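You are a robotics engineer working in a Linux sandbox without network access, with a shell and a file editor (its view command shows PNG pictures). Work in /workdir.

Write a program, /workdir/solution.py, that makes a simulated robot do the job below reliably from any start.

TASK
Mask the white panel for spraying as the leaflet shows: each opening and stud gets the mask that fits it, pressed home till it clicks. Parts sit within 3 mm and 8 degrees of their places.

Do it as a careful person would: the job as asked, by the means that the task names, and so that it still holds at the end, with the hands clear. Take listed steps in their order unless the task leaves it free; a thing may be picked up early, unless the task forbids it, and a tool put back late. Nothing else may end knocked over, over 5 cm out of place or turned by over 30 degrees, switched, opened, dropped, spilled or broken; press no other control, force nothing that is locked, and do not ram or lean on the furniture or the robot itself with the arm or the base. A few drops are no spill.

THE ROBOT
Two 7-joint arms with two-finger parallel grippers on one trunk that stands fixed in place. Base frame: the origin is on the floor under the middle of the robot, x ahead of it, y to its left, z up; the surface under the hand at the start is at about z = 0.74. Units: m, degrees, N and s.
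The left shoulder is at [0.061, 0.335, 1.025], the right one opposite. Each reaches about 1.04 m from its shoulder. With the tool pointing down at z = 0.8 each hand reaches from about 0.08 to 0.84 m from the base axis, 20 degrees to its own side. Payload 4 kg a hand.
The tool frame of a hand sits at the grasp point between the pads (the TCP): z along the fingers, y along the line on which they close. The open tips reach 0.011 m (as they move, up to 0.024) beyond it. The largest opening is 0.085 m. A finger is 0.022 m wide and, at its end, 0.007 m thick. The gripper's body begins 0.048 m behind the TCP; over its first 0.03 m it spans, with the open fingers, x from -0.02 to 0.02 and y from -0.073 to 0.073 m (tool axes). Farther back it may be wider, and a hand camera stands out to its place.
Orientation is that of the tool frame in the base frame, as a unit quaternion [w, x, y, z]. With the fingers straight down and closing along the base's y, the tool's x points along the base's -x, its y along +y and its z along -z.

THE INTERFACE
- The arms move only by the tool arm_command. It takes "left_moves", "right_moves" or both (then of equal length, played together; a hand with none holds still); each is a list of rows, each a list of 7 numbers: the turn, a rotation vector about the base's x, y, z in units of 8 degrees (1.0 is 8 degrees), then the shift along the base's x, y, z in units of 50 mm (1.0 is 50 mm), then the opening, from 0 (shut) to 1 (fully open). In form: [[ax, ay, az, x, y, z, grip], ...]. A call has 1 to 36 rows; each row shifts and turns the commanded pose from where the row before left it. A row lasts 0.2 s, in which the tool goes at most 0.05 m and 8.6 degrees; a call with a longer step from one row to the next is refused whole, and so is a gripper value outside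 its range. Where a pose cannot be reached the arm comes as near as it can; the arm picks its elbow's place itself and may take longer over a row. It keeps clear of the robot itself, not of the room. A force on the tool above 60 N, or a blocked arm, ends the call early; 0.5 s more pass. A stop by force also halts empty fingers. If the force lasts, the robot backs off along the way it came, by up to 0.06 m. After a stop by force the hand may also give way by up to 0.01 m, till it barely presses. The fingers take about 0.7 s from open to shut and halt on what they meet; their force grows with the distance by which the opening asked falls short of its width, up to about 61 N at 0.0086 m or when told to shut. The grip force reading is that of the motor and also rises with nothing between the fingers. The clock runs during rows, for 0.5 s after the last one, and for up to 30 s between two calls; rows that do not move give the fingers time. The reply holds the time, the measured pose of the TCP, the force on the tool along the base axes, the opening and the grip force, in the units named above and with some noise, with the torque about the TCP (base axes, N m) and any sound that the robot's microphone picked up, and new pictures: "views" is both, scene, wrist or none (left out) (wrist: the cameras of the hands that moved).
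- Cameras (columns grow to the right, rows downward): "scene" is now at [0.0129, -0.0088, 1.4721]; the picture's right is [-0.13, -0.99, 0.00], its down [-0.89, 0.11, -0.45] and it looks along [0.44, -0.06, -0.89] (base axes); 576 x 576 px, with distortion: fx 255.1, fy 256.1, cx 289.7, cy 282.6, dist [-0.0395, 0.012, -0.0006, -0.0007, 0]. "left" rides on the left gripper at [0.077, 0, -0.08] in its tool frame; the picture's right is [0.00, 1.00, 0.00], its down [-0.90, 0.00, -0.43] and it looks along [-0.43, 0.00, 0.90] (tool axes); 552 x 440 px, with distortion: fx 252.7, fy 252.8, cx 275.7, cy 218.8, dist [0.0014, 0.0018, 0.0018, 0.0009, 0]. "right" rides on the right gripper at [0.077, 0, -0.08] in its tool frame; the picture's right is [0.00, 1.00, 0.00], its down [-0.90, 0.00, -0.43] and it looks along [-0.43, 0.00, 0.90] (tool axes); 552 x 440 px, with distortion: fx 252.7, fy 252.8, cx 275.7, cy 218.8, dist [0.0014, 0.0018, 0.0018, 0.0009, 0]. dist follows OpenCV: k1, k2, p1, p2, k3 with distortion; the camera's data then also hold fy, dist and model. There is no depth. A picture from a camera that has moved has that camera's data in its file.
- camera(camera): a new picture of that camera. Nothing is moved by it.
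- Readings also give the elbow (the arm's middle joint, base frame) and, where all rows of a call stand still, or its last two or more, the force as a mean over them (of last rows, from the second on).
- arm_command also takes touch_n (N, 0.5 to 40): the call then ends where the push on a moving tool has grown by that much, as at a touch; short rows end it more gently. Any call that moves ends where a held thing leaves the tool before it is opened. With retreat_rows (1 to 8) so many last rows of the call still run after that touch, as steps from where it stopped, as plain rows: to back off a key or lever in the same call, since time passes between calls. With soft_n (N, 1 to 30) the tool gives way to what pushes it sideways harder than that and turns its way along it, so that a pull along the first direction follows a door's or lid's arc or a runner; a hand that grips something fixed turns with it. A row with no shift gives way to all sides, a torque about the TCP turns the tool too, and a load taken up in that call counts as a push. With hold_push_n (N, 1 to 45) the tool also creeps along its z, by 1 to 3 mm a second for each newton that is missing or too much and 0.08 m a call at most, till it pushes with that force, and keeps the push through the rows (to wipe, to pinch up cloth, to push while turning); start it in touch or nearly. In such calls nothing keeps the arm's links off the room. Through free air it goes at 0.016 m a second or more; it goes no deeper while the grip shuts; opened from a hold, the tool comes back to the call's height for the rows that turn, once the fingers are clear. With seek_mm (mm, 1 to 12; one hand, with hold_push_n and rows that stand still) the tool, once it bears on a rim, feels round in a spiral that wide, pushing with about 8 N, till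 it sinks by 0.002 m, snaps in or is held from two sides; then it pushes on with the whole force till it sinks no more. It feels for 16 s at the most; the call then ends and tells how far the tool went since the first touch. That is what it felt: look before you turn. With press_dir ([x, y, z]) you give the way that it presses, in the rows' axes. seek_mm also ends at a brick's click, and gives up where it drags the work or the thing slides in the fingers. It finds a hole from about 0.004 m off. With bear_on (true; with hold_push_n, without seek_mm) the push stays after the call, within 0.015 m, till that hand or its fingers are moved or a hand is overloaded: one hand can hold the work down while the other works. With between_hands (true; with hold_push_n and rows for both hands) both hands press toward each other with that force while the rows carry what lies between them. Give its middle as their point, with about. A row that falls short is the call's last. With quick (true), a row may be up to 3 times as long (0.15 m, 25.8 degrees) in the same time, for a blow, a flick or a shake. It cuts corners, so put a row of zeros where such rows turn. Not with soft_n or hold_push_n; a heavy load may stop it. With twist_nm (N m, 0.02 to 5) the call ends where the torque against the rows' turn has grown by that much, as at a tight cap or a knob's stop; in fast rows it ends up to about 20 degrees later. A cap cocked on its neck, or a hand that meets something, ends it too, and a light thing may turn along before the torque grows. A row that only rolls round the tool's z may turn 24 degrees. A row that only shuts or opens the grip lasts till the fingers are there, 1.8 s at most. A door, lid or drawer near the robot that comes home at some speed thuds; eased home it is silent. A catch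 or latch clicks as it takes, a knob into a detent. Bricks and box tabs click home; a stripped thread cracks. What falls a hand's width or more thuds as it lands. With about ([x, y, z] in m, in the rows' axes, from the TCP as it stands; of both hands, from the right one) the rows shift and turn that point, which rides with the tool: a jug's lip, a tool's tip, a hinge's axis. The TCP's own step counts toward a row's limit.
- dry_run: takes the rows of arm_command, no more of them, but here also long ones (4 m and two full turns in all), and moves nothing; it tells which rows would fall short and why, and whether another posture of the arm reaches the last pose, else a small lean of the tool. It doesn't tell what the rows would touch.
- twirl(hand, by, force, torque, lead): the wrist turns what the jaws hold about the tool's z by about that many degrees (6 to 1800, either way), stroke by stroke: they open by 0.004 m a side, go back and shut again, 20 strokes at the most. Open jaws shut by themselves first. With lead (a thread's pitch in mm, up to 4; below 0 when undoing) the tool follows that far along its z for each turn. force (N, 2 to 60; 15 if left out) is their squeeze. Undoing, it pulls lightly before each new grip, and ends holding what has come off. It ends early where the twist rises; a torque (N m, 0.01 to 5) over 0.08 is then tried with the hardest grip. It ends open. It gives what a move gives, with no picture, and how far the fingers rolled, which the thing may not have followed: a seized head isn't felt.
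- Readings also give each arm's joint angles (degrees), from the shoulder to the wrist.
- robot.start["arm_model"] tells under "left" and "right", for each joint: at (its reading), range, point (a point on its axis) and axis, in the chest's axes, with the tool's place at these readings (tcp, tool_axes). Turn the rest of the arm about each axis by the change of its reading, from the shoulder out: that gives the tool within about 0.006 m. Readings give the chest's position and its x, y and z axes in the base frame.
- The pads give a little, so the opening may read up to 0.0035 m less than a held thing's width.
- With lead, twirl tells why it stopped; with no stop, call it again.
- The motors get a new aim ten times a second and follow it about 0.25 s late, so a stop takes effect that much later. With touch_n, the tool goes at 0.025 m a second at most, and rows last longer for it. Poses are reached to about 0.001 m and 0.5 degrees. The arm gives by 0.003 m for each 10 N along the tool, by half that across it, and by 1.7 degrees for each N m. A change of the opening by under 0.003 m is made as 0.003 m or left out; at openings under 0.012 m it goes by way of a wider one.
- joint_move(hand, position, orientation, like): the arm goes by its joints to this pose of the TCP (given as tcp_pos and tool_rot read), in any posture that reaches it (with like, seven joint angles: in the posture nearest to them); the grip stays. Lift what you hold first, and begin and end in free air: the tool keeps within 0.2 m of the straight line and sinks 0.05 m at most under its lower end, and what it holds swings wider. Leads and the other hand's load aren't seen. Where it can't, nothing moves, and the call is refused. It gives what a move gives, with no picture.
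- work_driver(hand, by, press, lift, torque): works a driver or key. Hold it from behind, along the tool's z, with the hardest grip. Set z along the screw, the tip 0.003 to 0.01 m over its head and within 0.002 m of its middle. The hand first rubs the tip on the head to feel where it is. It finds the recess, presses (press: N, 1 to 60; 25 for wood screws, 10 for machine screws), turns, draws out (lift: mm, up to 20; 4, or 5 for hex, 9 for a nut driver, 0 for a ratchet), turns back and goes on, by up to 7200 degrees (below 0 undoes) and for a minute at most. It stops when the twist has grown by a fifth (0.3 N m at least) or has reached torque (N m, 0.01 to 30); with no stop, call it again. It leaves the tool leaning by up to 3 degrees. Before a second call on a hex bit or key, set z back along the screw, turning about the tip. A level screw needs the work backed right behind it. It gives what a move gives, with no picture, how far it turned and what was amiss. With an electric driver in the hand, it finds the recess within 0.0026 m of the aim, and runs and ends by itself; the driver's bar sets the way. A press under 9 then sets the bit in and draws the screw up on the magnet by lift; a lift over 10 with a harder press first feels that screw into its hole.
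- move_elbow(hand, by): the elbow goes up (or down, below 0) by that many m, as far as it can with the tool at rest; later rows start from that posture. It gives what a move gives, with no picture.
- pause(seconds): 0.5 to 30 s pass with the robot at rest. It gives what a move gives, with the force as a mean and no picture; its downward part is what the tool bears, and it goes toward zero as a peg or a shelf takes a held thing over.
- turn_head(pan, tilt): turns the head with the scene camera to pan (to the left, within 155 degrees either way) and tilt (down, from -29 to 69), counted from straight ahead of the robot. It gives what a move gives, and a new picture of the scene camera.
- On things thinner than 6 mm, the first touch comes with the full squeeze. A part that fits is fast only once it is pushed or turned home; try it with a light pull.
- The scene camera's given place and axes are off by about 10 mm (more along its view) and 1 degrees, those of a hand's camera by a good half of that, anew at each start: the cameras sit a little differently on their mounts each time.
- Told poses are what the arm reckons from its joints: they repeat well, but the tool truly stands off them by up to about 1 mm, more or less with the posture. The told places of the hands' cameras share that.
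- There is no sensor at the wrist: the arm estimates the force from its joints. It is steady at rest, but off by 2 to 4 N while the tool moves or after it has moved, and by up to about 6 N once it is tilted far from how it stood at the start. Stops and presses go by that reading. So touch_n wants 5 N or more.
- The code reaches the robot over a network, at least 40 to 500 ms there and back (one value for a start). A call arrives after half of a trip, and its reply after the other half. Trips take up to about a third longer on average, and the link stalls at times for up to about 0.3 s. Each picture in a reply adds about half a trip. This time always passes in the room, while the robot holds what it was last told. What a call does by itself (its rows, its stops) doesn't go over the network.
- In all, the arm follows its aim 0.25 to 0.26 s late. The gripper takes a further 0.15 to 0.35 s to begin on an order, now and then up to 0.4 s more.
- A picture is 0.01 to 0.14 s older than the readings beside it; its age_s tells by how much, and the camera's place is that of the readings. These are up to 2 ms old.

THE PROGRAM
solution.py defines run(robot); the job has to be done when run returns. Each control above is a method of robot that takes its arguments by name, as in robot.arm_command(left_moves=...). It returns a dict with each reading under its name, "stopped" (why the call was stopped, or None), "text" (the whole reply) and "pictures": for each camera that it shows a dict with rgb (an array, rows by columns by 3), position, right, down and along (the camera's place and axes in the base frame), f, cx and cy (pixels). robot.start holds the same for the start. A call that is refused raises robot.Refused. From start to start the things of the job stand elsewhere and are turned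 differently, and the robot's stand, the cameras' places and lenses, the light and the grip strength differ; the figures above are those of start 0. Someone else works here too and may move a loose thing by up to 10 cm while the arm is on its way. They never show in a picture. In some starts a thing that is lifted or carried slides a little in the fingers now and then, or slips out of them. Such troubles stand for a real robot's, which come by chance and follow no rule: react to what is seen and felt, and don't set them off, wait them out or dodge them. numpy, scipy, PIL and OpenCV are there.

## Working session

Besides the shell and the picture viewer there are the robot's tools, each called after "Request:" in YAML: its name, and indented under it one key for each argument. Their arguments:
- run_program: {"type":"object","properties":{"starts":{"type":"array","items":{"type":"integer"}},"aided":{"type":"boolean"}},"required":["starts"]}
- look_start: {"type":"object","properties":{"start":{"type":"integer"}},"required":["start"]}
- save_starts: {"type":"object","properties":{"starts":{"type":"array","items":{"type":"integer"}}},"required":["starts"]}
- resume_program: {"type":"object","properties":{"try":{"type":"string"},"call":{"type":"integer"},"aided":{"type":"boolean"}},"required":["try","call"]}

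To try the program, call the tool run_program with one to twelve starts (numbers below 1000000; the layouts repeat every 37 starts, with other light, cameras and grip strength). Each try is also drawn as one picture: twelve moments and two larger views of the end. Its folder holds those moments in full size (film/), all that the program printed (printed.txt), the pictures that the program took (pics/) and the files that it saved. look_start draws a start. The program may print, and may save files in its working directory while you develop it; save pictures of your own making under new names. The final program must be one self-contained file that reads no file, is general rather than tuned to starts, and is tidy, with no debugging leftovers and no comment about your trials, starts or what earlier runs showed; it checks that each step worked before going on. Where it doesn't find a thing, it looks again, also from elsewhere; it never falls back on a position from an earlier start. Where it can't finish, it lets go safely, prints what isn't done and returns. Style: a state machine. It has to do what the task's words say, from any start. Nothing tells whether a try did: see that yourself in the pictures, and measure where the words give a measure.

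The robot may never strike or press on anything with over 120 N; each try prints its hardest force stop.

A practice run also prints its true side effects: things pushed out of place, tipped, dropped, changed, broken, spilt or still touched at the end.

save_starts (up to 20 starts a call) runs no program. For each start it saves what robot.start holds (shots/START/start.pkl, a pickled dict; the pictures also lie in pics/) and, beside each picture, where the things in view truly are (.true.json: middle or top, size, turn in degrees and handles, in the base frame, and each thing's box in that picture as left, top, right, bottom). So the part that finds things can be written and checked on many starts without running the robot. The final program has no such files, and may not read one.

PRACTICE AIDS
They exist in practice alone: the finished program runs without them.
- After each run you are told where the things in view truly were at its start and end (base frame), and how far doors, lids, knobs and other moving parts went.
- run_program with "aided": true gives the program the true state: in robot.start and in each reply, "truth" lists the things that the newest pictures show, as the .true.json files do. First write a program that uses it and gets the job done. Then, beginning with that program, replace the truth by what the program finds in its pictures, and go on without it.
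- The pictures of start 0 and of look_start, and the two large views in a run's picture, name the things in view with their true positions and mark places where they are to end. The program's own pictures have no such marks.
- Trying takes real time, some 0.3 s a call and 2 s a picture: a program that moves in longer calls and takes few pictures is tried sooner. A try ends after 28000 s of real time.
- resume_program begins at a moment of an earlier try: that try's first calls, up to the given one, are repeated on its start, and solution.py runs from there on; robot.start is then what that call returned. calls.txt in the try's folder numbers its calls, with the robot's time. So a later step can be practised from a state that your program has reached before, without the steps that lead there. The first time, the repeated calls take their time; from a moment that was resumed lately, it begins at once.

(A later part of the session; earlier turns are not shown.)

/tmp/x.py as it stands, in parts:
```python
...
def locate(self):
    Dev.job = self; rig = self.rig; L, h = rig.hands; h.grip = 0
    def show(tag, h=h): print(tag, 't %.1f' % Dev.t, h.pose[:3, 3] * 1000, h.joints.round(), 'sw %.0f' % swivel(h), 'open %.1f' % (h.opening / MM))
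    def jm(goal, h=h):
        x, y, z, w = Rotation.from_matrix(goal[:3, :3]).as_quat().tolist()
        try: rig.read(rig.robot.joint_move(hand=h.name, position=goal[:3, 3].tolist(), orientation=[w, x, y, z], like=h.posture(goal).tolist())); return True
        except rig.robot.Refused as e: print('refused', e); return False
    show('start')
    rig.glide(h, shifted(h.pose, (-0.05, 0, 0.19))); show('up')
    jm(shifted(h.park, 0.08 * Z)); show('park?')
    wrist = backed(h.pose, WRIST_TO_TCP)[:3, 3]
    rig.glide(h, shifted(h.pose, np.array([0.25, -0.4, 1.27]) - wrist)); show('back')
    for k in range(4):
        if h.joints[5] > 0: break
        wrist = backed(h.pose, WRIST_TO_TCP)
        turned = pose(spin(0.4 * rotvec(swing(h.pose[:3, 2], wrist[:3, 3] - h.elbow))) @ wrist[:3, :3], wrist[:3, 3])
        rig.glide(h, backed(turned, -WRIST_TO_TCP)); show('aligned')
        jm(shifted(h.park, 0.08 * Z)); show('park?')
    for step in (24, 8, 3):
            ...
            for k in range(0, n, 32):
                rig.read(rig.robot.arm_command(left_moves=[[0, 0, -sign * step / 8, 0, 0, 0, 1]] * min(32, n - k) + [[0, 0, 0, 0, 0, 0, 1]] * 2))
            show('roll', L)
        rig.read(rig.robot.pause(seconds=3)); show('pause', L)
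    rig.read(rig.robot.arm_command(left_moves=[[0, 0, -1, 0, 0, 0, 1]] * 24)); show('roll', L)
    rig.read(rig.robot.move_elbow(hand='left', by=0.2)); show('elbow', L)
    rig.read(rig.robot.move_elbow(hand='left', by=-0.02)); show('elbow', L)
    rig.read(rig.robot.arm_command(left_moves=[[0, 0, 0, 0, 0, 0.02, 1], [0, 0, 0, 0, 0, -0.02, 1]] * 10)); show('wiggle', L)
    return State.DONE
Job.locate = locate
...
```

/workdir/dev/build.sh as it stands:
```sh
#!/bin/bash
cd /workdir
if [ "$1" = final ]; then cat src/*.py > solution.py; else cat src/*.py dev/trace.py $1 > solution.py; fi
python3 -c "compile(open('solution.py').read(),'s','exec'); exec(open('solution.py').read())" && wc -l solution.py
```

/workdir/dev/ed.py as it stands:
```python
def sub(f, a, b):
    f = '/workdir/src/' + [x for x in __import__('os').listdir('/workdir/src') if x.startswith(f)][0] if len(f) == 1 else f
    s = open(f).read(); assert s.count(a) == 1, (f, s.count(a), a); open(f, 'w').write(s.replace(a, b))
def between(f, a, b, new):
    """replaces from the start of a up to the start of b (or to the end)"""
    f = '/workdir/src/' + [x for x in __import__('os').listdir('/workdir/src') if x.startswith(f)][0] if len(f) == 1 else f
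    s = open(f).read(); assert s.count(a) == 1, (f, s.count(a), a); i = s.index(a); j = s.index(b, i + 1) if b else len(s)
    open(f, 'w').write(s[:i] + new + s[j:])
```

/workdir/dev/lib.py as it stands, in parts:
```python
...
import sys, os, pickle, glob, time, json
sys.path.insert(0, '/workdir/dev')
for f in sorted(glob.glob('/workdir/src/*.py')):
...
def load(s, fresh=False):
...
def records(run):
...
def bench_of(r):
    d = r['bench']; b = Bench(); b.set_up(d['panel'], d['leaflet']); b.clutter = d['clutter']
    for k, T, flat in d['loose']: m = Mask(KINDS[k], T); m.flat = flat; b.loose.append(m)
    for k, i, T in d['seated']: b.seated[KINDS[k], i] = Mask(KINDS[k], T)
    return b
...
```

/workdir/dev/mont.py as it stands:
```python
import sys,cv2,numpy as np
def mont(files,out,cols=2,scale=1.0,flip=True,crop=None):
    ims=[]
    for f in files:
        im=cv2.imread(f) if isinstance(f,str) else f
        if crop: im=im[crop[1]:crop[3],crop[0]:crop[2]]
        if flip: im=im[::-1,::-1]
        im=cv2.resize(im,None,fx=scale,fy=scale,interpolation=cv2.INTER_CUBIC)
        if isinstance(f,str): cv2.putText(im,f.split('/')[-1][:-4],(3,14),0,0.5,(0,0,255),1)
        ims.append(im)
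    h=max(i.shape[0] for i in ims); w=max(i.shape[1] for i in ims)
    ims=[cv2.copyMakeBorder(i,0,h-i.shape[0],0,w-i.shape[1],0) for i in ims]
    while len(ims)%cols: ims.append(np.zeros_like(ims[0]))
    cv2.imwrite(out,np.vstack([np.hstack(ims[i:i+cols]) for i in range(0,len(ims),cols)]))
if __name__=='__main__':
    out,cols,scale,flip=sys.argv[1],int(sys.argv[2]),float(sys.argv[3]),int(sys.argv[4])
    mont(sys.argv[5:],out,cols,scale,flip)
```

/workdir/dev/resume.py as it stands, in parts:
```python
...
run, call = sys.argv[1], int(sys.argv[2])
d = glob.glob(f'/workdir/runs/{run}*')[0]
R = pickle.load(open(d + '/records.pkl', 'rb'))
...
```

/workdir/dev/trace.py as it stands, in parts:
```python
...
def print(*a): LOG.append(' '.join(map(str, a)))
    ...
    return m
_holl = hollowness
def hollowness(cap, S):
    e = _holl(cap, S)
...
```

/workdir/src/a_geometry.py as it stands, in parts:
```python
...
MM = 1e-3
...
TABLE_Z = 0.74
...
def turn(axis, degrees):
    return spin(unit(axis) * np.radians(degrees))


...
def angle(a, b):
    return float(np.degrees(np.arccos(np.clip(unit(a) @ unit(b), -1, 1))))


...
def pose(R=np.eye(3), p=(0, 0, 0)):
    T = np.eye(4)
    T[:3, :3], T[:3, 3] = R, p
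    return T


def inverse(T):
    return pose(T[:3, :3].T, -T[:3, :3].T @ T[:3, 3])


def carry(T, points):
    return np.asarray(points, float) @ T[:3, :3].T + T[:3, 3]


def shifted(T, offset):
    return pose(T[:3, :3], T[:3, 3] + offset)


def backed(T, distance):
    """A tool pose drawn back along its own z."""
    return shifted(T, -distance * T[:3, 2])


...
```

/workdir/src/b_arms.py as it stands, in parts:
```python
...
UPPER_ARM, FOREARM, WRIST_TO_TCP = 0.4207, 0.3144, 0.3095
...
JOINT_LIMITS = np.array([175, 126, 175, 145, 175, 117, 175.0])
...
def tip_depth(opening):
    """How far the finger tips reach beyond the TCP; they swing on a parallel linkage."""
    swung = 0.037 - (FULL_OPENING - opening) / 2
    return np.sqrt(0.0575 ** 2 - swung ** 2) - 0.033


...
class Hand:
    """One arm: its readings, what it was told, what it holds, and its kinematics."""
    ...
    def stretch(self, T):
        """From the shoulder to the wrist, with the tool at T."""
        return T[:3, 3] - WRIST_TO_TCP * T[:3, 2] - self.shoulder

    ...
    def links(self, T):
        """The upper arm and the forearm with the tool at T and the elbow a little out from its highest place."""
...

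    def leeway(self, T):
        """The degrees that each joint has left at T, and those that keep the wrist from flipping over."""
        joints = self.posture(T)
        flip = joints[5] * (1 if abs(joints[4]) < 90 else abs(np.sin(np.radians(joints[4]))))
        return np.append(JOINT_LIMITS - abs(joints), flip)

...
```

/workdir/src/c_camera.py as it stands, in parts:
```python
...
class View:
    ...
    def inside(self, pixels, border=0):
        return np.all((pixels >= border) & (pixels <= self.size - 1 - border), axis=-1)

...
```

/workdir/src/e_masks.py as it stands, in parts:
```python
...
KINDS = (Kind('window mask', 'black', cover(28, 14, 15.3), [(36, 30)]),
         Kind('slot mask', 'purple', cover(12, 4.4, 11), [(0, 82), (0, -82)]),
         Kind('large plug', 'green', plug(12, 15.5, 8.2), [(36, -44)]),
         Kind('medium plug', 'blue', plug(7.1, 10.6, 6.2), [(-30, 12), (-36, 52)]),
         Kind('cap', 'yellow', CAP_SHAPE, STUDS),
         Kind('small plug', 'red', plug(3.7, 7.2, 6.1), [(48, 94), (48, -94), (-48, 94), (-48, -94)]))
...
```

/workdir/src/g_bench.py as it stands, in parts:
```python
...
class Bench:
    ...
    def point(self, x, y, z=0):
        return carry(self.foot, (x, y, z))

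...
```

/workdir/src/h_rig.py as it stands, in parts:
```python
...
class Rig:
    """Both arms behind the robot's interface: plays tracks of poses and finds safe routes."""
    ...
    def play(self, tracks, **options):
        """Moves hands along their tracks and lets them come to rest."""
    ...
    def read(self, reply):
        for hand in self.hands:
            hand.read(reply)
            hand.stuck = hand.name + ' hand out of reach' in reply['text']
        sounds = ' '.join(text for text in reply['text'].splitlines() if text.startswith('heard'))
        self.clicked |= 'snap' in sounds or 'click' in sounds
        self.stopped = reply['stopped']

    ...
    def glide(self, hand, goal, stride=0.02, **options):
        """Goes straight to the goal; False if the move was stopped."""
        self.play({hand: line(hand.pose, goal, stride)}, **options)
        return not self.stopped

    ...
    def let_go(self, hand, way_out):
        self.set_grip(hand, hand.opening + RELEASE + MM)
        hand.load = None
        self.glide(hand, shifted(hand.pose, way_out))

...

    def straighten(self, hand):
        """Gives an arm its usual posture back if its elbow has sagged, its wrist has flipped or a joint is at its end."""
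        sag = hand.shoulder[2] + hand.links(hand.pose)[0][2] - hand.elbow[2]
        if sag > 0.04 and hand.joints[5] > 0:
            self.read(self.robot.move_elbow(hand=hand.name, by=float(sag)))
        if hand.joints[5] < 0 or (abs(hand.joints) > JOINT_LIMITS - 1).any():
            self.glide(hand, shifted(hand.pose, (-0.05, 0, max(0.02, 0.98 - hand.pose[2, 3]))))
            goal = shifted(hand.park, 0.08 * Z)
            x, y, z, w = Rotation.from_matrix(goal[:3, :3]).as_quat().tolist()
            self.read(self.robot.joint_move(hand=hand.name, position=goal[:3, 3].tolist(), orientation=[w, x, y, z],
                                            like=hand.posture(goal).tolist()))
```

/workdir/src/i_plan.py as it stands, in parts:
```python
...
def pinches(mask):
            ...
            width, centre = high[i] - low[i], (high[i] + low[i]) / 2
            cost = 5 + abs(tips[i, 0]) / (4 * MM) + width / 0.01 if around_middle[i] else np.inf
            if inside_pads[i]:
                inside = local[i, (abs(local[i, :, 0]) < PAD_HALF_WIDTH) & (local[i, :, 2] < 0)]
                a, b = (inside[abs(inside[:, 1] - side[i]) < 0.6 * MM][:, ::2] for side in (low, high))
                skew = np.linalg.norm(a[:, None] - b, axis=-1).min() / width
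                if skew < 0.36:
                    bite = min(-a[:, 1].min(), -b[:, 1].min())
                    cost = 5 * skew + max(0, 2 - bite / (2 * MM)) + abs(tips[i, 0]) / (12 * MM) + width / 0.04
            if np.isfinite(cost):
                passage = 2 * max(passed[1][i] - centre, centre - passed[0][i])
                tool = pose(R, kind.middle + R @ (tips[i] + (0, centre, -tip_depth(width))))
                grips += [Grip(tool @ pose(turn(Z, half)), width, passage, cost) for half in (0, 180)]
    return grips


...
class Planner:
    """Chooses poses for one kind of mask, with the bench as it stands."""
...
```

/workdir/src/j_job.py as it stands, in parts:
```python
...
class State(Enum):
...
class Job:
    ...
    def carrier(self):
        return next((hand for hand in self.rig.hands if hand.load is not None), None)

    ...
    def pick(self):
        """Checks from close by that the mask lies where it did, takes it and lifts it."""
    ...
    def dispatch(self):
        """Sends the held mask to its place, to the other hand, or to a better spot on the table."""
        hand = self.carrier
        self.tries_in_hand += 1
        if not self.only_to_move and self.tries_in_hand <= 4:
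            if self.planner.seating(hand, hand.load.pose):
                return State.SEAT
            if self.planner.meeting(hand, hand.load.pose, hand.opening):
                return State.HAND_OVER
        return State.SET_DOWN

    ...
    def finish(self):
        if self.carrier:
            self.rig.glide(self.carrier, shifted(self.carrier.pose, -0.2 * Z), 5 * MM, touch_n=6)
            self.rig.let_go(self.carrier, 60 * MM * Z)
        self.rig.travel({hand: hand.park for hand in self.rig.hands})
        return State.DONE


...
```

```bash
cd /workdir; python3 - <<'EOF'
s = open('/tmp/x.py').read()
a = s.index("    jm(shifted(h.park, 0.08 * Z)); show('park?')\n    wrist"); b = s.index("    return State.DONE")
s = s[:a] + '''    def jl(goal, like):
        x, y, z, w = Rotation.from_matrix(goal[:3, :3]).as_quat().tolist()
        try: rig.read(rig.robot.joint_move(hand=h.name, position=goal[:3, 3].tolist(), orientation=[w, x, y, z], like=list(map(float, like)))); return True
        except rig.robot.Refused as e: print('refused', e); return False
    wrist = backed(h.pose, WRIST_TO_TCP)[:3, 3]
    rig.glide(h, shifted(h.pose, np.array([0.3, -0.42, 1.3]) - wrist)); show('back')
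    jl(shifted(h.pose, 0.03 * Z), h.joints); show('tiny joint move')
    def wr(j): return turn(Z, j[0] * h.side) @ turn(Y, j[1]) @ turn(Z, j[2] * h.side)
    def bend(to):
        j = h.joints[4:]; W = backed(h.pose, WRIST_TO_TCP); flip = pose(turn(Z, 180))
        track = [backed(W @ flip @ pose(wr(j).T @ wr(j + u * (np.array(to) - j))) @ flip, -WRIST_TO_TCP) for u in np.linspace(0, 1, 20)[1:]]
        rig.play({h: track}); show('bend %s' % (to,))
    j = h.joints[4:]
    bend((j[0], 35, j[2])); 
    j = h.joints[4:]
    bend((j[0] / 2, 35, j[2] + j[0] / 2))
    j = h.joints[4:]
    bend((0, 45, j[2] + j[0]))
    jm(shifted(h.park, 0.08 * Z)); show('park?')
    show('left', L)
    for step in (24, 8):
        for sign in (-1, 1):
            n = 192 // step
            rig.read(rig.robot.arm_command(left_moves=[[0, 0, -sign * step / 8, 0, 0, 0, 1]] * n + [[0, 0, 0, 0, 0, 0, 1]] * 2))
            show('roll %d' % step, L)
    rig.read(rig.robot.arm_command(left_moves=[[0, 0, 1, 0, 0, 0, 1]] * 24)); show('roll', L)
    rig.read(rig.robot.move_elbow(hand='left', by=0.2)); show('elbow', L)
    rig.read(rig.robot.move_elbow(hand='left', by=-0.02)); show('elbow', L)
    rig.read(rig.robot.arm_command(left_moves=[[0, 0, 0, 0, 0, 0.02, 1], [0, 0, 0, 0, 0, -0.02, 1]] * 10)); show('wiggle', L)
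''' + s[b:]
open('/tmp/x.py', 'w').write(s)
EOF
dev/build.sh /tmp/x.py
```

```text
2282 solution.py
```

Request:
resume_program:
  try: "022_start4"
  call: 193

```text
start 4: the program ran to its end; ended at 416 s after 15 calls; force stops 0; side effects: mk button is still touched; picture: runs/024_start4/film.png
truly, at the start (base frame, m): window mask middle [0.555, 0.178, 0.755], turned -90.0 degrees; slot mask middle [0.631, -0.026, 0.748], turned -125.0 degrees; slot mask middle [0.732, 0.264, 0.748], turned -24.0 degrees; large masking plug middle [0.735, -0.373, 0.757], turned -75.0 degrees; medium masking plug middle [0.638, -0.355, 0.749], turned -117.0 degrees; medium masking plug middle [0.615, -0.137, 0.749], turned 176.0 degrees; masking cap middle [0.546, -0.328, 0.746], turned 157.0 degrees; masking cap middle [0.82, -0.301, 0.746], turned 84.0 degrees; masking cap middle [0.627, -0.077, 0.746], turned -105.0 degrees; small masking plug middle [0.53, 0.025, 0.747], turned 82.0 degrees; small masking plug middle [0.573, 0.095, 0.747], turned -103.0 degrees; small masking plug middle [0.573, -0.078, 0.747], turned -116.0 degrees; small masking plug middle [0.581, 0.049, 0.747], turned -12.0 degrees; retaining ring middle [0.64, -0.46, 0.748], turned 90.0 degrees; air cap middle [0.64, -0.54, 0.758], turned -90.0 degrees
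truly, at the end (base frame, m): window mask middle [0.761, -0.02, 0.79], turned 90.0 degrees; slot mask middle [0.725, 0.032, 0.79], turned -90.0 degrees; slot mask middle [0.725, -0.132, 0.79], turned 90.0 degrees; large masking plug middle [0.761, -0.094, 0.79], turned -134.0 degrees; medium masking plug middle [0.408, -0.41, 1.021], turned -154.0 degrees; medium masking plug middle [0.689, 0.002, 0.79], turned -133.0 degrees; masking cap middle [0.546, -0.328, 0.746], turned 157.0 degrees; masking cap middle [0.82, -0.301, 0.746], turned 84.0 degrees; masking cap middle [0.627, -0.077, 0.746], turned -105.0 degrees; small masking plug middle [0.53, 0.025, 0.747], turned 82.0 degrees; small masking plug middle [0.573, 0.095, 0.747], turned -103.0 degrees; small masking plug middle [0.573, -0.078, 0.747], turned -116.0 degrees; small masking plug middle [0.581, 0.049, 0.747], turned -12.0 degrees; brown mailer right inner wall middle [0.515, 0.494, 0.741], turned to 0.0 degrees (shut 90.0, open 0.0); brown mailer right front ear middle [0.428, 0.564, 0.741], turned to -0.0 degrees (shut 90.0, open 0.0); brown mailer right wall top middle [0.515, 0.525, 0.741], turned to 0.0 degrees (shut 90.0, open 0.0)
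truly, parts that move: brown mailer right inner wall turns from 90 (shut) to 0 (open) degrees: 0 at the start, 0 to 0 on the way, 0 at the end; brown mailer right front ear turns from 90 (shut) to 0 (open) degrees: -0 at the start, -0 to -0 on the way, -0 at the end; brown mailer right wall top turns from 90 (shut) to 0 (open) degrees: 0 at the start, 0 to 0 on the way, 0 at the end
not done: 1 x window mask
not done: 2 x slot mask
not done: 1 x large plug
not done: 2 x medium plug
not done: 3 x cap
not done: 4 x small plug
END calls 15 sim 416 real 64 seated 0
```

```bash
cd /workdir; grep -v "^not done" runs/024_start4/log.txt | cut -c1-200
```

```text
start t 0.0 [ 643.7 -352.2  796.2] [-13.  59.   1.  63. 155. -71. -92.] sw 1 open 20.0
up t 358.1 [ 593.7 -352.3  986.4] [-14.  40.   2.  64. 157. -88. -98.] sw 0 open 20.0
back t 362.4 [ 273.5 -292.9 1018.4] [-17.  -3.   4. 121. 159. -77. -89.] sw 1 open 20.0
    JOINT_MOVE right
tiny joint move t 363.5 [ 273.1 -293.1 1048.5] [-17.  -5.   4. 116. 159. -83. -91.] sw 1 open 20.0
bend (np.float64(159.4), 35, np.float64(-91.1)) t 368.3 [ 557.3 -581.1 1391.6] [ -3.  -5.  16. 117. 158.  36. -89.] sw 3 open 19.6
bend (np.float64(79.15), 35, np.float64(-9.549999999999997)) t 373.0 [ 456.8 -654.  1198.7] [ -8.  -5.  11. 117.  78.  35.  -9.] sw 2 open 19.6
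bend (0, 45, np.float64(69.10000000000001)) t 377.8 [ 419.1 -455.7 1044.3] [  3.  -6.  22. 117.   2.  45.  68.] sw 4 open 19.6
    JOINT_MOVE right
park? t 383.4 [ 399.8 -400.3 1040.1] [-66.  17. -70.  99.  17.  75. 123.] sw 22 open 19.6
left t 383.4 [398.8 399.9 960.2] [  1.  11.  16. 112.  -3.  58. 146.] sw -2 open 21.6
roll 24 t 387.0 [398.8 399.6 960.2] [ 47.  47. 104. 113. -46.  84.   7.] sw -64 open 85.1
roll 24 t 390.6 [399.6 399.7 959.7] [-34.  13. -26. 111.   7.  58. 134.] sw 8 open 85.1
roll 8 t 396.3 [399.4 399.5 960.2] [ -8.  11.   4. 111.  -1.  58. -49.] sw 0 open 85.1
roll 8 t 402.1 [399.4 400.  959.7] [-33.  13. -26. 110.   7.  58. 134.] sw 8 open 85.1
roll t 407.5 [399.2 399.6 959.9] [ -8.  11.   4. 112.  -1.  58. -49.] sw 0 open 85.1
elbow t 408.3 [399.1 399.9 959.9] [ -8.  11.   4. 112.  -1.  58. -49.] sw 0 open 85.1
elbow t 411.2 [398.8 399.8 959.5] [ 40.  18.  66. 113. -19.  61. -27.] sw -20 open 85.1
wiggle t 415.8 [398.8 399.8 960.5] [ 40.  18.  66. 113. -19.  61. -28.] sw -20 open 85.1
END calls 15 sim 416 real 64 seated 0
```

```bash
cd /workdir; cat > /tmp/e.py <<'EOF'
import sys; sys.path.insert(0, '/workdir/dev')
from ed import *
between('h', "    def straighten(self", None, '''    def lift_elbow(self, hand):
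        if hand.shoulder[2] + hand.links(hand.pose)[0][2] - hand.elbow[2] > 0.04:
            self.read(self.robot.move_elbow(hand=hand.name, by=0.4))

    def straighten(self, hand):
        """Gives an arm its usual posture back if its elbow has sagged, its wrist has flipped or a joint is at its end."""
        self.lift_elbow(hand)
        if hand.joints[5] < 0 or (abs(hand.joints) > JOINT_LIMITS - 1).any():
            self.glide(hand, shifted(hand.pose, (-0.05, 0, max(0.02, 0.96 - hand.pose[2, 3]))), 0.04)
            self.glide(hand, shifted(hand.pose, (0.24, 0.09 * hand.side, 0.27) - hand.stretch(hand.pose)), 0.04)
            self.lift_elbow(hand)
            roll, _, twist = hand.joints[4:]
            self.play({hand: hand.bending((roll, 35, twist))})
            self.play({hand: hand.bending((0, 50, np.clip(roll + twist, -120, 120)))})
''')
sub('b', '''    def leeway(self, T):''', '''    def bending(self, goal):
        """The track on which only the three wrist joints move, to these angles."""
        def wrist(angles):
            return pose(turn(Z, angles[0] * self.side) @ turn(Y, angles[1]) @ turn(Z, angles[2] * self.side + 180))

        start = self.joints[4:]
        forearm = backed(self.pose, WRIST_TO_TCP) @ inverse(wrist(start))
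        return [backed(forearm @ wrist(angles), -WRIST_TO_TCP) for angles in np.linspace(start, goal, 21)[1:]]

    def leeway(self, T):''')
sub('j', '''            self.rig.glide(self.carrier, shifted(self.carrier.pose, -0.2 * Z), 5 * MM, touch_n=6)
            self.rig.let_go(self.carrier, 60 * MM * Z)
''', '''            hand = self.carrier
            self.rig.glide(hand, pose(hand.pose[:3, :3], self.bench.point(-0.15, 0.1 * hand.side, 0.15)))
            self.rig.glide(hand, shifted(hand.pose, -0.15 * Z), 5 * MM, touch_n=6)
            self.rig.let_go(hand, 0.1 * Z)
''')
EOF
python3 /tmp/e.py; python3 - <<'EOF'
s = open('/workdir/dev/trace.py').read()
s = s.replace("_holl = hollowness\n", '''_bending = Hand.bending
def bending(self, goal):
    if goal[1] == 35: print('    UNFLIP', self.name, self.joints.round())
    return _bending(self, goal)
Hand.bending = bending
_holl = hollowness
''')
open('/workdir/dev/trace.py', 'w').write(s)
EOF
dev/build.sh; sed -n '/^\[417 /,/^\[554/p' runs/022_start1/log.txt | cut -c1-170; cat dev/v1.py; python3 - <<'EOF'
import pickle, numpy as np
J = pickle.load(open('/workdir/runs/022_start1/joints.pkl', 'rb'))
for c, st, r in J:
    if st == 'pick' and 417 <= c <= 540: print(c, np.array(r['left_tcp_pos']), r['left_opening'], r['left_grasp_force'], np.round(r['left_contact_force']))
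EOF
```

```text
2254 solution.py
[417 851s] PICK red [-88  99   8] tilt 92 left cost 3.0 lean 10 pitch 82 w 25 gap 4.0 MOVE 
    reg 57 [-1.4 -0.2  0.5  1.9 -2.8 -0.8]
    fit 0.91 d [0.2 0.  0. ] 0.4deg terr [-0.6  0.5 -0.2] -0
pick: the fingers missed the small plug
[425 868s] RECOVER 
[427 871s] SURVEY 
    found r0.81 r0.89 panel [624.4   0.8]
[446 897s] PICK red [-89  58   8] tilt 92 left cost 3.8 lean 16 pitch 79 w 25 gap 4.0 MOVE 
    reg 69 [0.7 0.1 0.1 1.2 0.3 0.9]
    fit 0.92 d [-0.5 -0.2  0.1] 0.1deg terr [-0.7  1.2 -0.2] -0
pick: the fingers missed the small plug
[454 919s] RECOVER 
[456 922s] SURVEY 
    found r0.87 r0.89 panel [624.4   0.8]
[475 945s] PICK red [-89  89   8] tilt 92 left cost 3.4 lean 10 pitch 102 w 34 gap 4.0 MOVE 
    reg 74 [-1.6  0.   0.6  2.3  1.8  0.4]
    fit 0.92 d [ 0.1 -0.8  0.1] 0.1deg terr [-0.3  0.8 -0.2] -0
pick: the fingers missed the small plug
[483 967s] RECOVER 
[485 970s] SURVEY 
    found r0.88 r0.89 panel [624.4   0.8]
[504 995s] PICK red [-86  49   8] tilt 92 left cost 3.4 lean 10 pitch 82 w 25 gap 4.0 MOVE 
    reg 60 [-1.  -1.2  0.9 -3.4  1.2 -0.9]
    fit 0.90 d [-0.1 -1.1  0.1] 0.2deg terr [-0.6 -1.  -0.2] -1
pick: the fingers missed the small plug
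[511 1016s] RECOVER 
[513 1019s] SURVEY 
    found r0.89 r0.89 panel [624.4   0.8]
[532 1046s] PICK red [-83  37   8] tilt 92 left cost 1.7 lean 0 pitch 92 w 33 gap 4.0 MOVE 
    reg 69 [ 0.7 -0.9  0.1  0.4  0.3 -0.6]
    fit 0.92 d [-0.7  0.1  0.1] 0.7deg terr [-1.2  0.3 -0.2] -1
[540 1065s] SET_DOWN left open 32.1 pitch 92
[544 1075s] PICK red [-120    0    8] tilt 92 left cost 1.4 lean 2 pitch 90 w 14 gap 4.0 
    reg 68 [-2.5 -0.6  0.6  0.2  2.9  0.4]
    fit 0.91 d [ 0.6  0.6 -0. ] 0.6deg terr [-0.2  1.2 -0.2] -1
[551 1089s] HAND_OVER left open 13.5 pitch 90
    fit 0.83 d [ 0.   1.5 -1.1] 0.3deg terr [ 0.   2.  -1.2] -1
    fit 0.83 d [ 0.   1.5 -1.1] 0.4deg terr [ 0.   2.  -1.2] -1
[554 1093s] HAND_OVER left open 13.5 pitch 90
import sys; sys.path.insert(0,'dev')
from lib import *
R=records(sys.argv[1]); calls=list(map(int,sys.argv[2:])); ims=[]
for r in R:
    if r['call'] in calls:
        if r['load']:
            n,k,T=r['load']; own=[v for v in r['views'] if v.hand.name==n][0]; m=Mask(KINDS[k],own.tool@T)
        else: m=Mask(KINDS[r['mask'][0]],r['mask'][1])
        for v in r['views'][:2]:
            im,u,z=big(v,m.middle,m.kind.radius+0.015,400); draw(im,u,z,v,m); cv2.putText(im,'%d %s'%(r['call'],r['state']),(2,14),0,0.5,(0,0,255)); ims.append(im)
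mont(ims,'/tmp/m.png',4,1,flip=False)
418 [0.5345 0.1206 0.838 ] 0.0405 0.0 [-1. -1. -1.]
420 [0.5335 0.1126 0.809 ] 0.0405 0.0 [-1.  0. -0.]
421 [0.5335 0.1125 0.8093] 0.0405 0.1 [-1. -0.  0.]
422 [0.5341 0.1124 0.8093] 0.0405 0.0 [-1. -1. -0.]
423 [0.5343 0.107  0.7746] 0.0405 0.1 [ 0.  0. -0.]
424 [0.5346 0.1073 0.7757] 0.0 41.1 [0. 1. 1.]
425 [0.5339 0.1072 0.7745] 0.0399 0.1 [ 0.  0. -0.]
447 [0.5301 0.0788 0.8383] 0.036 0.1 [-1.  1. -2.]
449 [0.5281 0.0709 0.8093] 0.036 0.1 [ 1.  1. -1.]
450 [0.529  0.0707 0.8095] 0.036 0.1 [ 1.  0. -2.]
451 [0.529  0.0707 0.8095] 0.036 0.0 [ 1.  0. -2.]
452 [0.5268 0.0621 0.7757] 0.036 0.0 [ 2. -1. -1.]
453 [0.5274 0.0626 0.7776] 0.0 40.2 [ 1. -1.  1.]
454 [0.5271 0.0628 0.7776] 0.036 0.0 [ 2. -1. -1.]
476 [0.5198 0.0807 0.8336] 0.0423 0.0 [1. 0. 0.]
478 [0.5216 0.085  0.8063] 0.0423 0.0 [2. 0. 1.]
479 [0.522  0.0838 0.8056] 0.0423 0.1 [1. 1. 1.]
480 [0.5213 0.0841 0.8059] 0.0423 0.1 [1. 0. 0.]
481 [0.5243 0.0897 0.7713] 0.0423 0.2 [0. 0. 1.]
482 [0.5256 0.0877 0.7765] 0.0 41.6 [0. 2. 7.]
483 [0.5257 0.088  0.7762] 0.042 0.1 [ 1.  1. -0.]
505 [0.5219 0.0637 0.8378] 0.0399 0.1 [-3.  0.  0.]
507 [0.5253 0.0572 0.8094] 0.0399 0.0 [-0.  0. -0.]
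508 [0.5244 0.0572 0.8097] 0.0399 0.0 [ 0.  1. -1.]
509 [0.5273 0.0527 0.7749] 0.0399 0.0 [-1. -2.  2.]
510 [0.5276 0.0528 0.7753] 0.0 40.5 [-0. -2.  1.]
511 [0.5276 0.0528 0.7752] 0.0399 0.1 [-0. -2.  1.]
533 [0.5335 0.038  0.8311] 0.0423 0.0 [-0. -1. -1.]
535 [0.5342 0.038  0.8026] 0.0423 0.0 [-2.  0. -1.]
536 [0.5344 0.037  0.8029] 0.0423 0.1 [-2.  1. -2.]
537 [0.5341 0.0379 0.8017] 0.0423 0.0 [-2.  0. -1.]
538 [0.5338 0.0372 0.7672] 0.0423 0.1 [1. 1. 1.]
539 [0.5339 0.0372 0.7676] 0.0321 50.6 [1. 2. 2.]
540 [0.534  0.0372 0.7928] 0.0321 50.6 [ 2.  0. -2.]
```

```bash
cd /workdir; cat dev/lib.py dev/p1.py | head -90
```

```text
"""offline helpers: executes the src files into this namespace and loads surveys"""
import sys, os, pickle, glob, time, json
sys.path.insert(0, '/workdir/dev')
for f in sorted(glob.glob('/workdir/src/*.py')):
    exec(compile(open(f).read(), f, 'exec'))
from mont import mont
np.set_printoptions(precision=4, suppress=True, linewidth=170)
START = pickle.load(open('/workdir/shots/0/start.pkl', 'rb'))
def mkview(d, hand):
    T = d['told']
    v = View(dict(rgb=d['rgb'], right=T[:3, 0], down=T[:3, 1], along=T[:3, 2], position=T[:3, 3], f=d['focal'][0], fy=d['focal'][1], cx=d['centre'][0], cy=d['centre'][1], dist=d['dist']), hand, [])
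    v.tool = d['tool']; v.grippers = d.get('grippers') or [(d['tool'], hand_boxes(d['opening']))]
    return v
SURV = {int(p.split('start')[1].split('/')[0]): p for p in sorted(glob.glob('/workdir/runs/00[89]_start*/survey.pkl'))}
def load(s, fresh=False):
    d = pickle.load(open(SURV[s], 'rb'))
    hands = {n: Hand(n, START) for n in ('left', 'right')}
    views = [mkview(v, hands[v['hand']]) for v in d['views']]
    c = f'/tmp/cal{s}.pkl'
    for i in range(0, 10): views[i].grippers = views[i].grippers[:1] + views[i ^ 1].grippers[:1]
    if os.path.exists(c) and not fresh:
        panel, hands['left'].mount_error, hands['right'].mount_error = pickle.load(open(c, 'rb'))
    else:
        score, panel = max((spot_panel(v) for v in views[:2]), key=lambda s: s[0])
        panel, used = calibrate(views, panel, list(hands.values()))
        pickle.dump((panel, hands['left'].mount_error, hands['right'].mount_error), open(c, 'wb'))
    for i in range(0, 10): views[i].grippers = views[i].grippers[:1] + views[i ^ 1].grippers[:1]
    balance([v for i, v in enumerate(views) if i not in (4, 5, 6, 7)], panel)
    src = d['truth'] or [json.load(open(f)) for f in glob.glob(f'/workdir/shots/{s}/pics/*.true.json')]
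    for v in views:
        register(v, panel, BENCH_MARKS, 2 * ARM_SLACK, (3, 1.5)); v.doubt = 0.8 * MM
    return views, panel, hands, src
def things(src):
    out = []
    for t in src:
        if t is None: continue
        for o in (t['things'] if isinstance(t, dict) else t):
            if 'centre' in o and not any(q['name'] == o['name'] and norm(np.subtract(q['centre'], o['centre'])) < 0.004 for q in out): out.append(o)
    return out
def load_log(path):
    hands = {n: Hand(n, START) for n in ('left', 'right')}
    views = []
    for t, r in pickle.load(open(path, 'rb')):
        for h, p in r['pictures'].items():
            if h == 'scene': continue
            if h + '_tcp_pos' in r: hands[h].read(r)
            views.append(View(p, hands[h], hands.values())); views[-1].tag = t
    return views, hands
def load4():
    views, hands = load_log('/workdir/runs/004_start2/log.pkl'); x = np.load('/workdir/dev/x4.npy')
    hands['right'].mount_error, hands['left'].mount_error = nudge(x[:6]), nudge(x[6:12])
    balance(views[:24], flat_pose(*x[12:16]))
    return views, flat_pose(*x[12:16]), hands
def wire(im, v, T, box, s=1, col=(0, 0, 255), off=(0, 0)):
    c = np.array(list(itertools.product(*np.array(box).reshape(2, 3).T)))
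    for i in range(8):
        for j in range(i):
            if bin(i ^ j).count('1') == 1:
                P = carry(T, np.linspace(c[i], c[j], 8))
                if ((P - v.eye) @ v.camera[:3, 2]).min() < 0.02: continue
                uv = (v.project(P) - off + 0.5) * s - 0.5
                cv2.polylines(im, [np.round(uv * 8).astype(np.int32)], False, col, 1, cv2.LINE_AA, 3)
def zoom(v, centre, half, s):
    u = np.round(v.project(centre) - half).astype(int)
    im = cv2.warpAffine(v.rgb[..., ::-1].copy(), np.array([[s, 0, (0.5 - u[0]) * s - 0.5], [0, s, (0.5 - u[1]) * s - 0.5]], float), (int(2 * half * s),) * 2, flags=cv2.INTER_CUBIC)
    return im, u

def overlay(m, S, size=280, pad=0.006):
    ims = []
    for s in S:
        half = max(8, int(s.scale * (m.kind.radius + pad))); z = size / half / 2
        im, u = zoom(s.view, m.middle, half, z)
        for p in m.kind.pieces:
            uv = (s.view.project(carry(m.pose, p)) - u + 0.5) * z - 0.5
            cv2.polylines(im, [cv2.convexHull(np.round(uv * 8).astype(np.int32))], True, (255, 255, 255), 1, cv2.LINE_AA, 3)
        pts, _ = crossings(s.share, grown(s.known, -1))
        for q in ((pts + s.corner - u + 0.5) * z - 0.5): cv2.circle(im, tuple(np.round(q).astype(int)), 1, (255, 255, 0), -1)
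        for q in ((np.argwhere(~s.known)[:, ::-1] + s.corner - u + 0.5) * z - 0.5)[::2]: cv2.circle(im, tuple(np.round(q).astype(int)), 0, (0, 0, 255), -1)
        ims.append(im)
    return ims
class FakeRobot:
    start = START
def scene(s):
    views, panel, hands, t = load(s)
    c = f'/tmp/scene{s}.pkl'; b = Bench(); b.set_up(panel)
    if os.path.exists(c):
        lf, ms, cl = pickle.load(open(c, 'rb')); b.set_up(panel, lf); b.clutter = cl
        for k, T, sc, ho in ms: m = Mask(KINDS[k], T, sc); m.hollow = ho; b.loose.append(m)
    else:
        lf = b.find_leaflet(views); b.set_up(panel, lf); b.find_masks(views)
```

```bash
cd /workdir; sed -n '/^def records/,$p' dev/lib.py; cat dev/p1.py; cat > dev/p2.py <<'EOF'
"""what the planner picks at recorded moments: p2.py RUN calls..."""
import sys; sys.path.insert(0,'dev')
from lib import *
R = records(sys.argv[1])
for r in R:
    if r['call'] in map(int, sys.argv[2:]):
        b = bench_of(r); rig = Rig(FakeRobot, b); kind = KINDS[r['mask'][0]]
        for m in b.loose:
            if m.kind is kind:
                for move in (False, True):
                    p = Planner(rig, kind).pick([m], [], move)
                    if p:
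                        tips = carry(p.tool, [(x, 0, tip_depth(p.grip.width)) for x in (-0.011, 0.011)])[:, 2] - TABLE_Z
                        print(r['call'], (carry(inverse(b.foot), m.middle) / MM).round(), 'move' * move, p.hand.name, 'cost %.1f grip %.1f w %.0f lean %.0f across %.0f' % (p.cost, p.grip.cost, p.grip.width / MM, angle(p.tool[:3, 2], -Z), min(angle(s * p.tool[:3, 1], m.axis) for s in (1, -1))), 'tips', (tips / MM).round(1)); break
EOF
python3 dev/p2.py 022_start1 417 446 475 504 532
```

```text
def records(run):
    out = []
    for r in pickle.load(open(glob.glob(f'/workdir/runs/{run}*/records.pkl')[0], 'rb')):
        vs = []
        for d in r['views']:
            h = Hand(d['hand'], START); h.mount_error, h.white, h.pose = d['mount'], d['white'], d['tool']
            v = mkview(d, h); v.local, v.doubt = d['local'], d['doubt']; vs.append(v)
        r['views'] = vs; out.append(r)
    return out
def bench_of(r):
    d = r['bench']; b = Bench(); b.set_up(d['panel'], d['leaflet']); b.clutter = d['clutter']
    for k, T, flat in d['loose']: m = Mask(KINDS[k], T); m.flat = flat; b.loose.append(m)
    for k, i, T in d['seated']: b.seated[KINDS[k], i] = Mask(KINDS[k], T)
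    return b
def big(v, centre, half_m=0.03, size=560, gamma=0.7):
    half = int(half_m * v.focal[0] / ((centre - v.eye) @ v.camera[:3, 2])); z = size / half / 2
    im, u = zoom(v, centre, half, z)
    return np.clip((im / 255.) ** gamma * 255, 0, 255).astype(np.uint8), u, z
def draw(im, u, z, v, m, col=(255, 255, 255)):
    for p in m.kind.pieces:
        uv = (v.project(carry(m.pose, p)) - u + 0.5) * z - 0.5
        cv2.polylines(im, [cv2.convexHull(np.round(uv * 8).astype(np.int32))], True, col, 1, cv2.LINE_AA, 3)
_scene = scene
RECS = {7: '012_start7', 9: '012_start9', 11: '012_start11', 12: '012_start12', 13: '012_start13', 17: '012_start17'}
def scene(s):
    if s in SURV: return _scene(s)
    R = records(RECS[s]); hands = {n: Hand(n, START) for n in ('left', 'right')}
    views = [v for r in R for v in r['views']]
    for v in views:
        h = hands[v.hand.name]; h.mount_error, h.white = v.hand.mount_error, v.hand.white; v.hand = h
    c = f'/tmp/scene{s}.pkl'; b = Bench()
    if os.path.exists(c):
        panel, lf, ms, cl = pickle.load(open(c, 'rb')); b.set_up(panel, lf); b.clutter = cl
        for k, T, sc, ho in ms: m = Mask(KINDS[k], T, sc); m.hollow = ho; b.loose.append(m)
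    else:
        own = R[0]['views']; keep = [v.local for v in views]
        for v in own: v.local = np.eye(4)
        panel, _ = calibrate(own, max((spot_panel(v) for v in own[:2]), key=lambda s: s[0])[1], list(hands.values())); b.set_up(panel)
        for v in views: b.register(v); v.doubt = 0.8 * MM
        lf = b.find_leaflet(views); b.set_up(panel, lf); b.find_masks(views)
        pickle.dump((panel, lf, [(KINDS.index(m.kind), m.pose, m.score, m.hollow) for m in b.loose], b.clutter), open(c, 'wb'))
    return Rig(FakeRobot, b), views
import sys; sys.path.insert(0,'dev')
from lib import *
def desc(g):
    R=g.tool[:3,:3]; return 'pitch %d w %.0f'%(angle(R[:,2],-Z)*np.sign(R[2,0]+1e-9),g.width/MM)+(' E2E' if abs(R[2,1])>.9 else '')
for s in (list(map(int,sys.argv[1:])) or list(SURV)+list(RECS)):
    rig,views=scene(s); b=rig.bench
    print('== start',s,b.panel[:2,3].round(3),len(b.loose),'clutter',[(carry(inverse(b.foot),c.mean(0))/MM).round().astype(int).tolist() for c in b.clutter])
    for kind in KINDS:
        while b.free_places(kind):
            t0=time.time(); P=Planner(rig,kind); ms=[m for m in b.loose if m.kind is kind]
            if not ms: print('none',kind.name); break
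            p=P.pick(ms,[]); mv=p is None
            if mv: p=P.pick(ms,[],True)
            if p is None:
                print('NO PICK',kind.name,[((carry(inverse(b.foot),m.middle)/MM).round(),round(angle(m.axis,Z))) for m in ms]); m=ms[0]; i=b.free_places(kind)[0]
            else:
                m=p.mask; held=inverse(p.grip.tool); st=P.seating(p.hand,held); how='direct'
                if mv: how='MOVE gripcost %.1f'%p.grip.cost; st=None
                elif not st:
                    mt=P.meeting(p.hand,held,p.grip.width)
                    if mt: st=P.seating_with(rig.other(p.hand),mt.grip); how='meet %.1f z %.2f taker %s'%(mt.cost,mt.place[2,3]-TABLE_Z,desc(mt.grip))
                    else: how='SETDOWN'
                i=st.index if st else b.free_places(kind)[0]
                if p.cost>4.5 or (mv and p.cost>2.5) or '-v' in os.environ.get('V',''): print(' %-6s %s tilt %3d | %s cost %.1f lean %2d %s gap %.1f | %s | t %.1f'%(kind.colour,(carry(inverse(b.foot),m.middle)/MM).round().astype(int),angle(m.axis,Z),p.hand.name[0],p.cost,angle(p.tool[:3,2],-Z),desc(p.grip),(p.opening-p.grip.passage)/2/MM,how,time.time()-t0),'%.1f'%m.hollow if kind is CAP else '')
            b.loose.remove(m); b.seated[kind,i]=Mask(kind,b.place(kind,i))
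```

```bash
cd /workdir; python3 - <<'EOF'
import pickle
R = pickle.load(open('/workdir/runs/022_start1/records.pkl','rb')); print([(r['call'], r['state']) for r in R][-22:])
EOF
sed -i 's/if r\[.call.\] in map(int, sys.argv\[2:\]):/if r["call"] in list(map(int, sys.argv[2:])):/' dev/p2.py; python3 dev/p2.py 022_start1 417 446 475 504 532
```

```text
[(373, 'pick'), (385, 'pick'), (394, 'hand_over'), (404, 'seat'), (417, 'pick'), (427, 'survey'), (446, 'pick'), (456, 'survey'), (475, 'pick'), (485, 'survey'), (504, 'pick'), (513, 'survey'), (532, 'pick'), (544, 'pick'), (551, 'hand_over'), (554, 'hand_over'), (563, 'seat'), (578, 'pick'), (591, 'pick'), (599, 'hand_over'), (610, 'seat'), (628, 'inspect')]
```

```bash
cd /workdir; cat dev/p2.py; python3 - <<'EOF'
import sys; sys.path.insert(0,'dev')
from lib import *
R = records('022_start1'); print(len(R), [r['call'] for r in R][-20:])
EOF
```

```text
"""what the planner picks at recorded moments: p2.py RUN calls..."""
import sys; sys.path.insert(0,'dev')
from lib import *
R = records(sys.argv[1])
for r in R:
    if r["call"] in list(map(int, sys.argv[2:])):
        b = bench_of(r); rig = Rig(FakeRobot, b); kind = KINDS[r['mask'][0]]
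        for m in b.loose:
            if m.kind is kind:
                for move in (False, True):
                    p = Planner(rig, kind).pick([m], [], move)
                    if p:
                        tips = carry(p.tool, [(x, 0, tip_depth(p.grip.width)) for x in (-0.011, 0.011)])[:, 2] - TABLE_Z
                        print(r['call'], (carry(inverse(b.foot), m.middle) / MM).round(), 'move' * move, p.hand.name, 'cost %.1f grip %.1f w %.0f lean %.0f across %.0f' % (p.cost, p.grip.cost, p.grip.width / MM, angle(p.tool[:3, 2], -Z), min(angle(s * p.tool[:3, 1], m.axis) for s in (1, -1))), 'tips', (tips / MM).round(1)); break
45 [298, 306, 316, 331, 339, 349, 355, 371, 381, 389, 406, 415, 426, 439, 451, 461, 482, 490, 500, 515]
```

```bash
cd /workdir; sed -i "s#glob.glob(f'/workdir/runs/{run}\*/records.pkl')\[0\]#sorted(glob.glob(f'/workdir/runs/{run}*/records.pkl'), key=len)[0]#" dev/lib.py; sed -i "s#glob.glob(f'/workdir/runs/{run}\*')\[0\]#sorted(glob.glob(f'/workdir/runs/{run}*'), key=len)[0]#" dev/resume.py; python3 dev/p2.py 022_start1 417 446 475 504 532; cat > /tmp/e.py <<'EOF'
import sys; sys.path.insert(0, '/workdir/dev')
from ed import *
sub('i', "cost = 5 * skew + max(0, 2 - bite / (2 * MM)) + abs", "cost = 5 * skew + 8 * max(0, 1 - bite / (4.5 * MM)) + abs")
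EOF
python3 /tmp/e.py; echo; python3 dev/p2.py 022_start1 417 446 475 504 532
```

```text
417 [-86.  62.   8.] move left cost 5.8 grip 2.6 w 24 lean 16 across 12 tips [10.1  5.6]
417 [-88.  99.   8.] move left cost 3.0 grip 2.4 w 25 lean 10 across 21 tips [10.1 10.1]
446 [-89.  88.   8.] move left cost 5.9 grip 2.5 w 24 lean 16 across 10 tips [ 5.6 10.2]
446 [-89.  58.   8.] move left cost 3.8 grip 3.1 w 25 lean 16 across 20 tips [ 9.8 14.3]
475 [-86.  49.   8.] move left cost 6.0 grip 2.9 w 33 lean 10 across 21 tips [7.9 7.9]
475 [-89.  89.   8.] move left cost 3.4 grip 2.8 w 25 lean 10 across 20 tips [10.1 10.1]
504 [-86.  49.   8.] move left cost 3.4 grip 2.7 w 25 lean 10 across 15 tips [10. 10.]
504 [-86.  95.   8.] move left cost 3.4 grip 2.6 w 24 lean 16 across 12 tips [ 5.6 10.1]
532 [-86.  95.   8.] move left cost 1.8 grip 1.8 w 34 lean 0 across 11 tips [3.3 3.3]
532 [-83.  37.   8.] move left cost 1.7 grip 1.7 w 33 lean 0 across 7 tips [3.3 3.3]

417 [-86.  62.   8.] move left cost 8.8 grip 5.5 w 24 lean 16 across 12 tips [10.1  5.6]
417 [-88.  99.   8.] move left cost 6.3 grip 5.4 w 24 lean 16 across 11 tips [ 6.1 10.7]
446 [-89.  88.   8.] move left cost 9.0 grip 5.6 w 24 lean 16 across 10 tips [ 5.6 10.2]
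446 [-89.  58.   8.] move left cost 7.9 grip 7.1 w 25 lean 16 across 20 tips [ 9.8 14.3]
475 [-86.  49.   8.] move left cost 9.5 grip 6.3 w 33 lean 10 across 21 tips [7.9 7.9]
475 [-89.  89.   8.] move left cost 7.0 grip 6.3 w 34 lean 10 across 12 tips [7.9 7.9]
504 [-86.  49.   8.] move left cost 6.2 grip 5.3 w 33 lean 12 across 7 tips [7.  2.4]
504 [-86.  95.   8.] move left cost 6.4 grip 5.5 w 24 lean 16 across 12 tips [ 5.6 10.1]
532 [-86.  95.   8.] move left cost 1.8 grip 1.8 w 34 lean 0 across 11 tips [3.3 3.3]
532 [-83.  37.   8.] move left cost 1.7 grip 1.7 w 33 lean 0 across 7 tips [3.3 3.3]
```

```bash
cd /workdir; cat > /tmp/e.py <<'EOF'
import sys; sys.path.insert(0, '/workdir/dev')
from ed import *
sub('i', '''                    cost = 5 * skew + 8 * max(0, 1 - bite / (4.5 * MM)) + abs(tips[i, 0]) / (12 * MM) + width / 0.04
''', '''                    depth = min(-inside[half * (inside[:, 1] - centre) >= 0, 2].min() for half in (1, -1))
                    cost = 7 * skew + 2 * max(0, 1 - bite / (4 * MM)) + 8 * max(0, 1 - depth / (8 * MM))
                    cost += abs(tips[i, 0]) / (12 * MM) + width / 0.04
''')
EOF
python3 /tmp/e.py; echo; python3 dev/p2.py 022_start1 417 446 475 504 532; grep -h -A8 "MOVE" runs/02*/log.txt runs/019*/printed.txt | grep -E "PICK.*MOVE|^pick:" | cut -c1-110
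```

```text
417 [-86.  62.   8.] move left cost 10.2 grip 7.1 w 33 lean 10 across 22 tips [7.8 7.8]
417 [-88.  99.   8.] move left cost 8.7 grip 7.8 w 24 lean 16 across 11 tips [ 6.1 10.7]
446 [-89.  88.   8.] move left cost 11.3 grip 8.0 w 24 lean 16 across 10 tips [ 5.6 10.2]
446 [-89.  58.   8.] move left cost 9.9 grip 9.1 w 25 lean 16 across 20 tips [ 9.8 14.3]
475 [-86.  49.   8.] move left cost 9.5 grip 6.4 w 33 lean 10 across 21 tips [7.9 7.9]
475 [-89.  89.   8.] move left cost 6.8 grip 6.2 w 34 lean 10 across 12 tips [7.9 7.9]
504 [-86.  49.   8.] move left cost 4.5 grip 3.5 w 33 lean 12 across 7 tips [7.  2.4]
504 [-86.  95.   8.] move left cost 8.9 grip 8.0 w 24 lean 16 across 12 tips [ 5.6 10.1]
532 [-86.  95.   8.] move left cost 1.8 grip 1.8 w 34 lean 0 across 11 tips [3.3 3.3]
532 [-83.  37.   8.] move left cost 1.8 grip 1.8 w 33 lean 0 across 7 tips [3.3 3.3]
[289 612s] PICK yellow [-132 -291    8] tilt 90 right cost 0.7 lean 0 pitch 90 w 26 gap 4.0 MOVE hollow 0.33
[373 770s] PICK red [-120  292    8] tilt 92 left cost 1.6 lean 0 pitch 92 w 14 gap 4.0 MOVE 
[417 851s] PICK red [-88  99   8] tilt 92 left cost 3.0 lean 10 pitch 82 w 25 gap 4.0 MOVE 
pick: the fingers missed the small plug
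[446 897s] PICK red [-89  58   8] tilt 92 left cost 3.8 lean 16 pitch 79 w 25 gap 4.0 MOVE 
pick: the fingers missed the small plug
[475 945s] PICK red [-89  89   8] tilt 92 left cost 3.4 lean 10 pitch 102 w 34 gap 4.0 MOVE 
pick: the fingers missed the small plug
[504 995s] PICK red [-86  49   8] tilt 92 left cost 3.4 lean 10 pitch 82 w 25 gap 4.0 MOVE 
pick: the fingers missed the small plug
[532 1046s] PICK red [-83  37   8] tilt 92 left cost 1.7 lean 0 pitch 92 w 33 gap 4.0 MOVE 
[578 1132s] PICK red [-86  95   8] tilt 92 left cost 1.8 lean 0 pitch 92 w 34 gap 4.0 MOVE 
[411 835s] PICK red [-98 -38   8] tilt 92 left cost 1.0 lean 12 pitch 80 w 13 gap 4.0 MOVE 
[288 561s] PICK yellow [-89 -82   6] tilt 90 left cost 0.9 lean 0 pitch 90 w 13 gap 4.0 MOVE hollow 2.01
[439 855s] PICK red [84  4  7] tilt 92 left cost 2.5 lean 0 pitch 92 w 34 gap 4.0 MOVE 
[82 137s] PICK purple [-94  24   8] tilt 96 left cost 1.4 lean 0 pitch 96 w 35 gap 4.0 MOVE 
[201 397s] PICK yellow [-120  -21    7] tilt 90 left cost 0.4 lean 0 pitch 90 w 13 gap 4.0 MOVE hollow 0.47
[246 475s] PICK yellow [  37 -148    7] tilt 90 right cost 0.9 lean 0 pitch 90 w 25 gap 4.0 MOVE hollow 0.49
[290 564s] PICK yellow [ -38 -158    7] tilt 90 right cost 1.3 lean 0 pitch 90 w 24 gap 4.0 MOVE hollow 1.05
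[376 724s] PICK red [-96 110   7] tilt 92 left cost 1.4 lean 0 pitch 92 w 34 gap 4.0 MOVE 
[421 818s] PICK red [-92 -32   7] tilt 92 left cost 1.8 lean 0 pitch 92 w 34 gap 4.0 MOVE 
[467 905s] PICK red [ 91 206   7] tilt 92 left cost 2.7 lean 0 pitch 92 w 33 gap 4.0 MOVE 
[166 320s] PICK blue [ 85 -69  10] tilt 100 right cost 1.4 lean 0 pitch 100 w 35 gap 4.0 MOVE 
[296 571s] PICK yellow [  81 -293    7] tilt 90 right cost 0.8 lean 0 pitch 90 w 24 gap 4.0 MOVE hollow 0.51
[457 871s] PICK red [-83 290   7] tilt 92 left cost 1.5 lean 0 pitch 92 w 34 gap 4.0 MOVE 
[440 1050s] PICK red [-97 -31   7] tilt 92 right cost 0.8 lean 0 pitch 92 w 14 gap 4.0 MOVE 
[40 73s] PICK purple [ 82 156   8] tilt 96 left cost 1.0 lean 12 pitch 108 w 31 gap 4.0 MOVE 
[87 177s] PICK purple [ 34 302   9] tilt 96 left cost 1.2 lean 12 pitch 87 w 36 gap 4.0 MOVE 
[189 388s] PICK blue [-87 -32  10] tilt 100 left cost 1.8 lean 0 pitch 100 w 35 gap 4.0 MOVE 
[360 752s] PICK yellow [90 41  7] tilt 90 left cost 9.1 lean 10 pitch 86 w 20 gap 2.5 MOVE hollow 0.22
```

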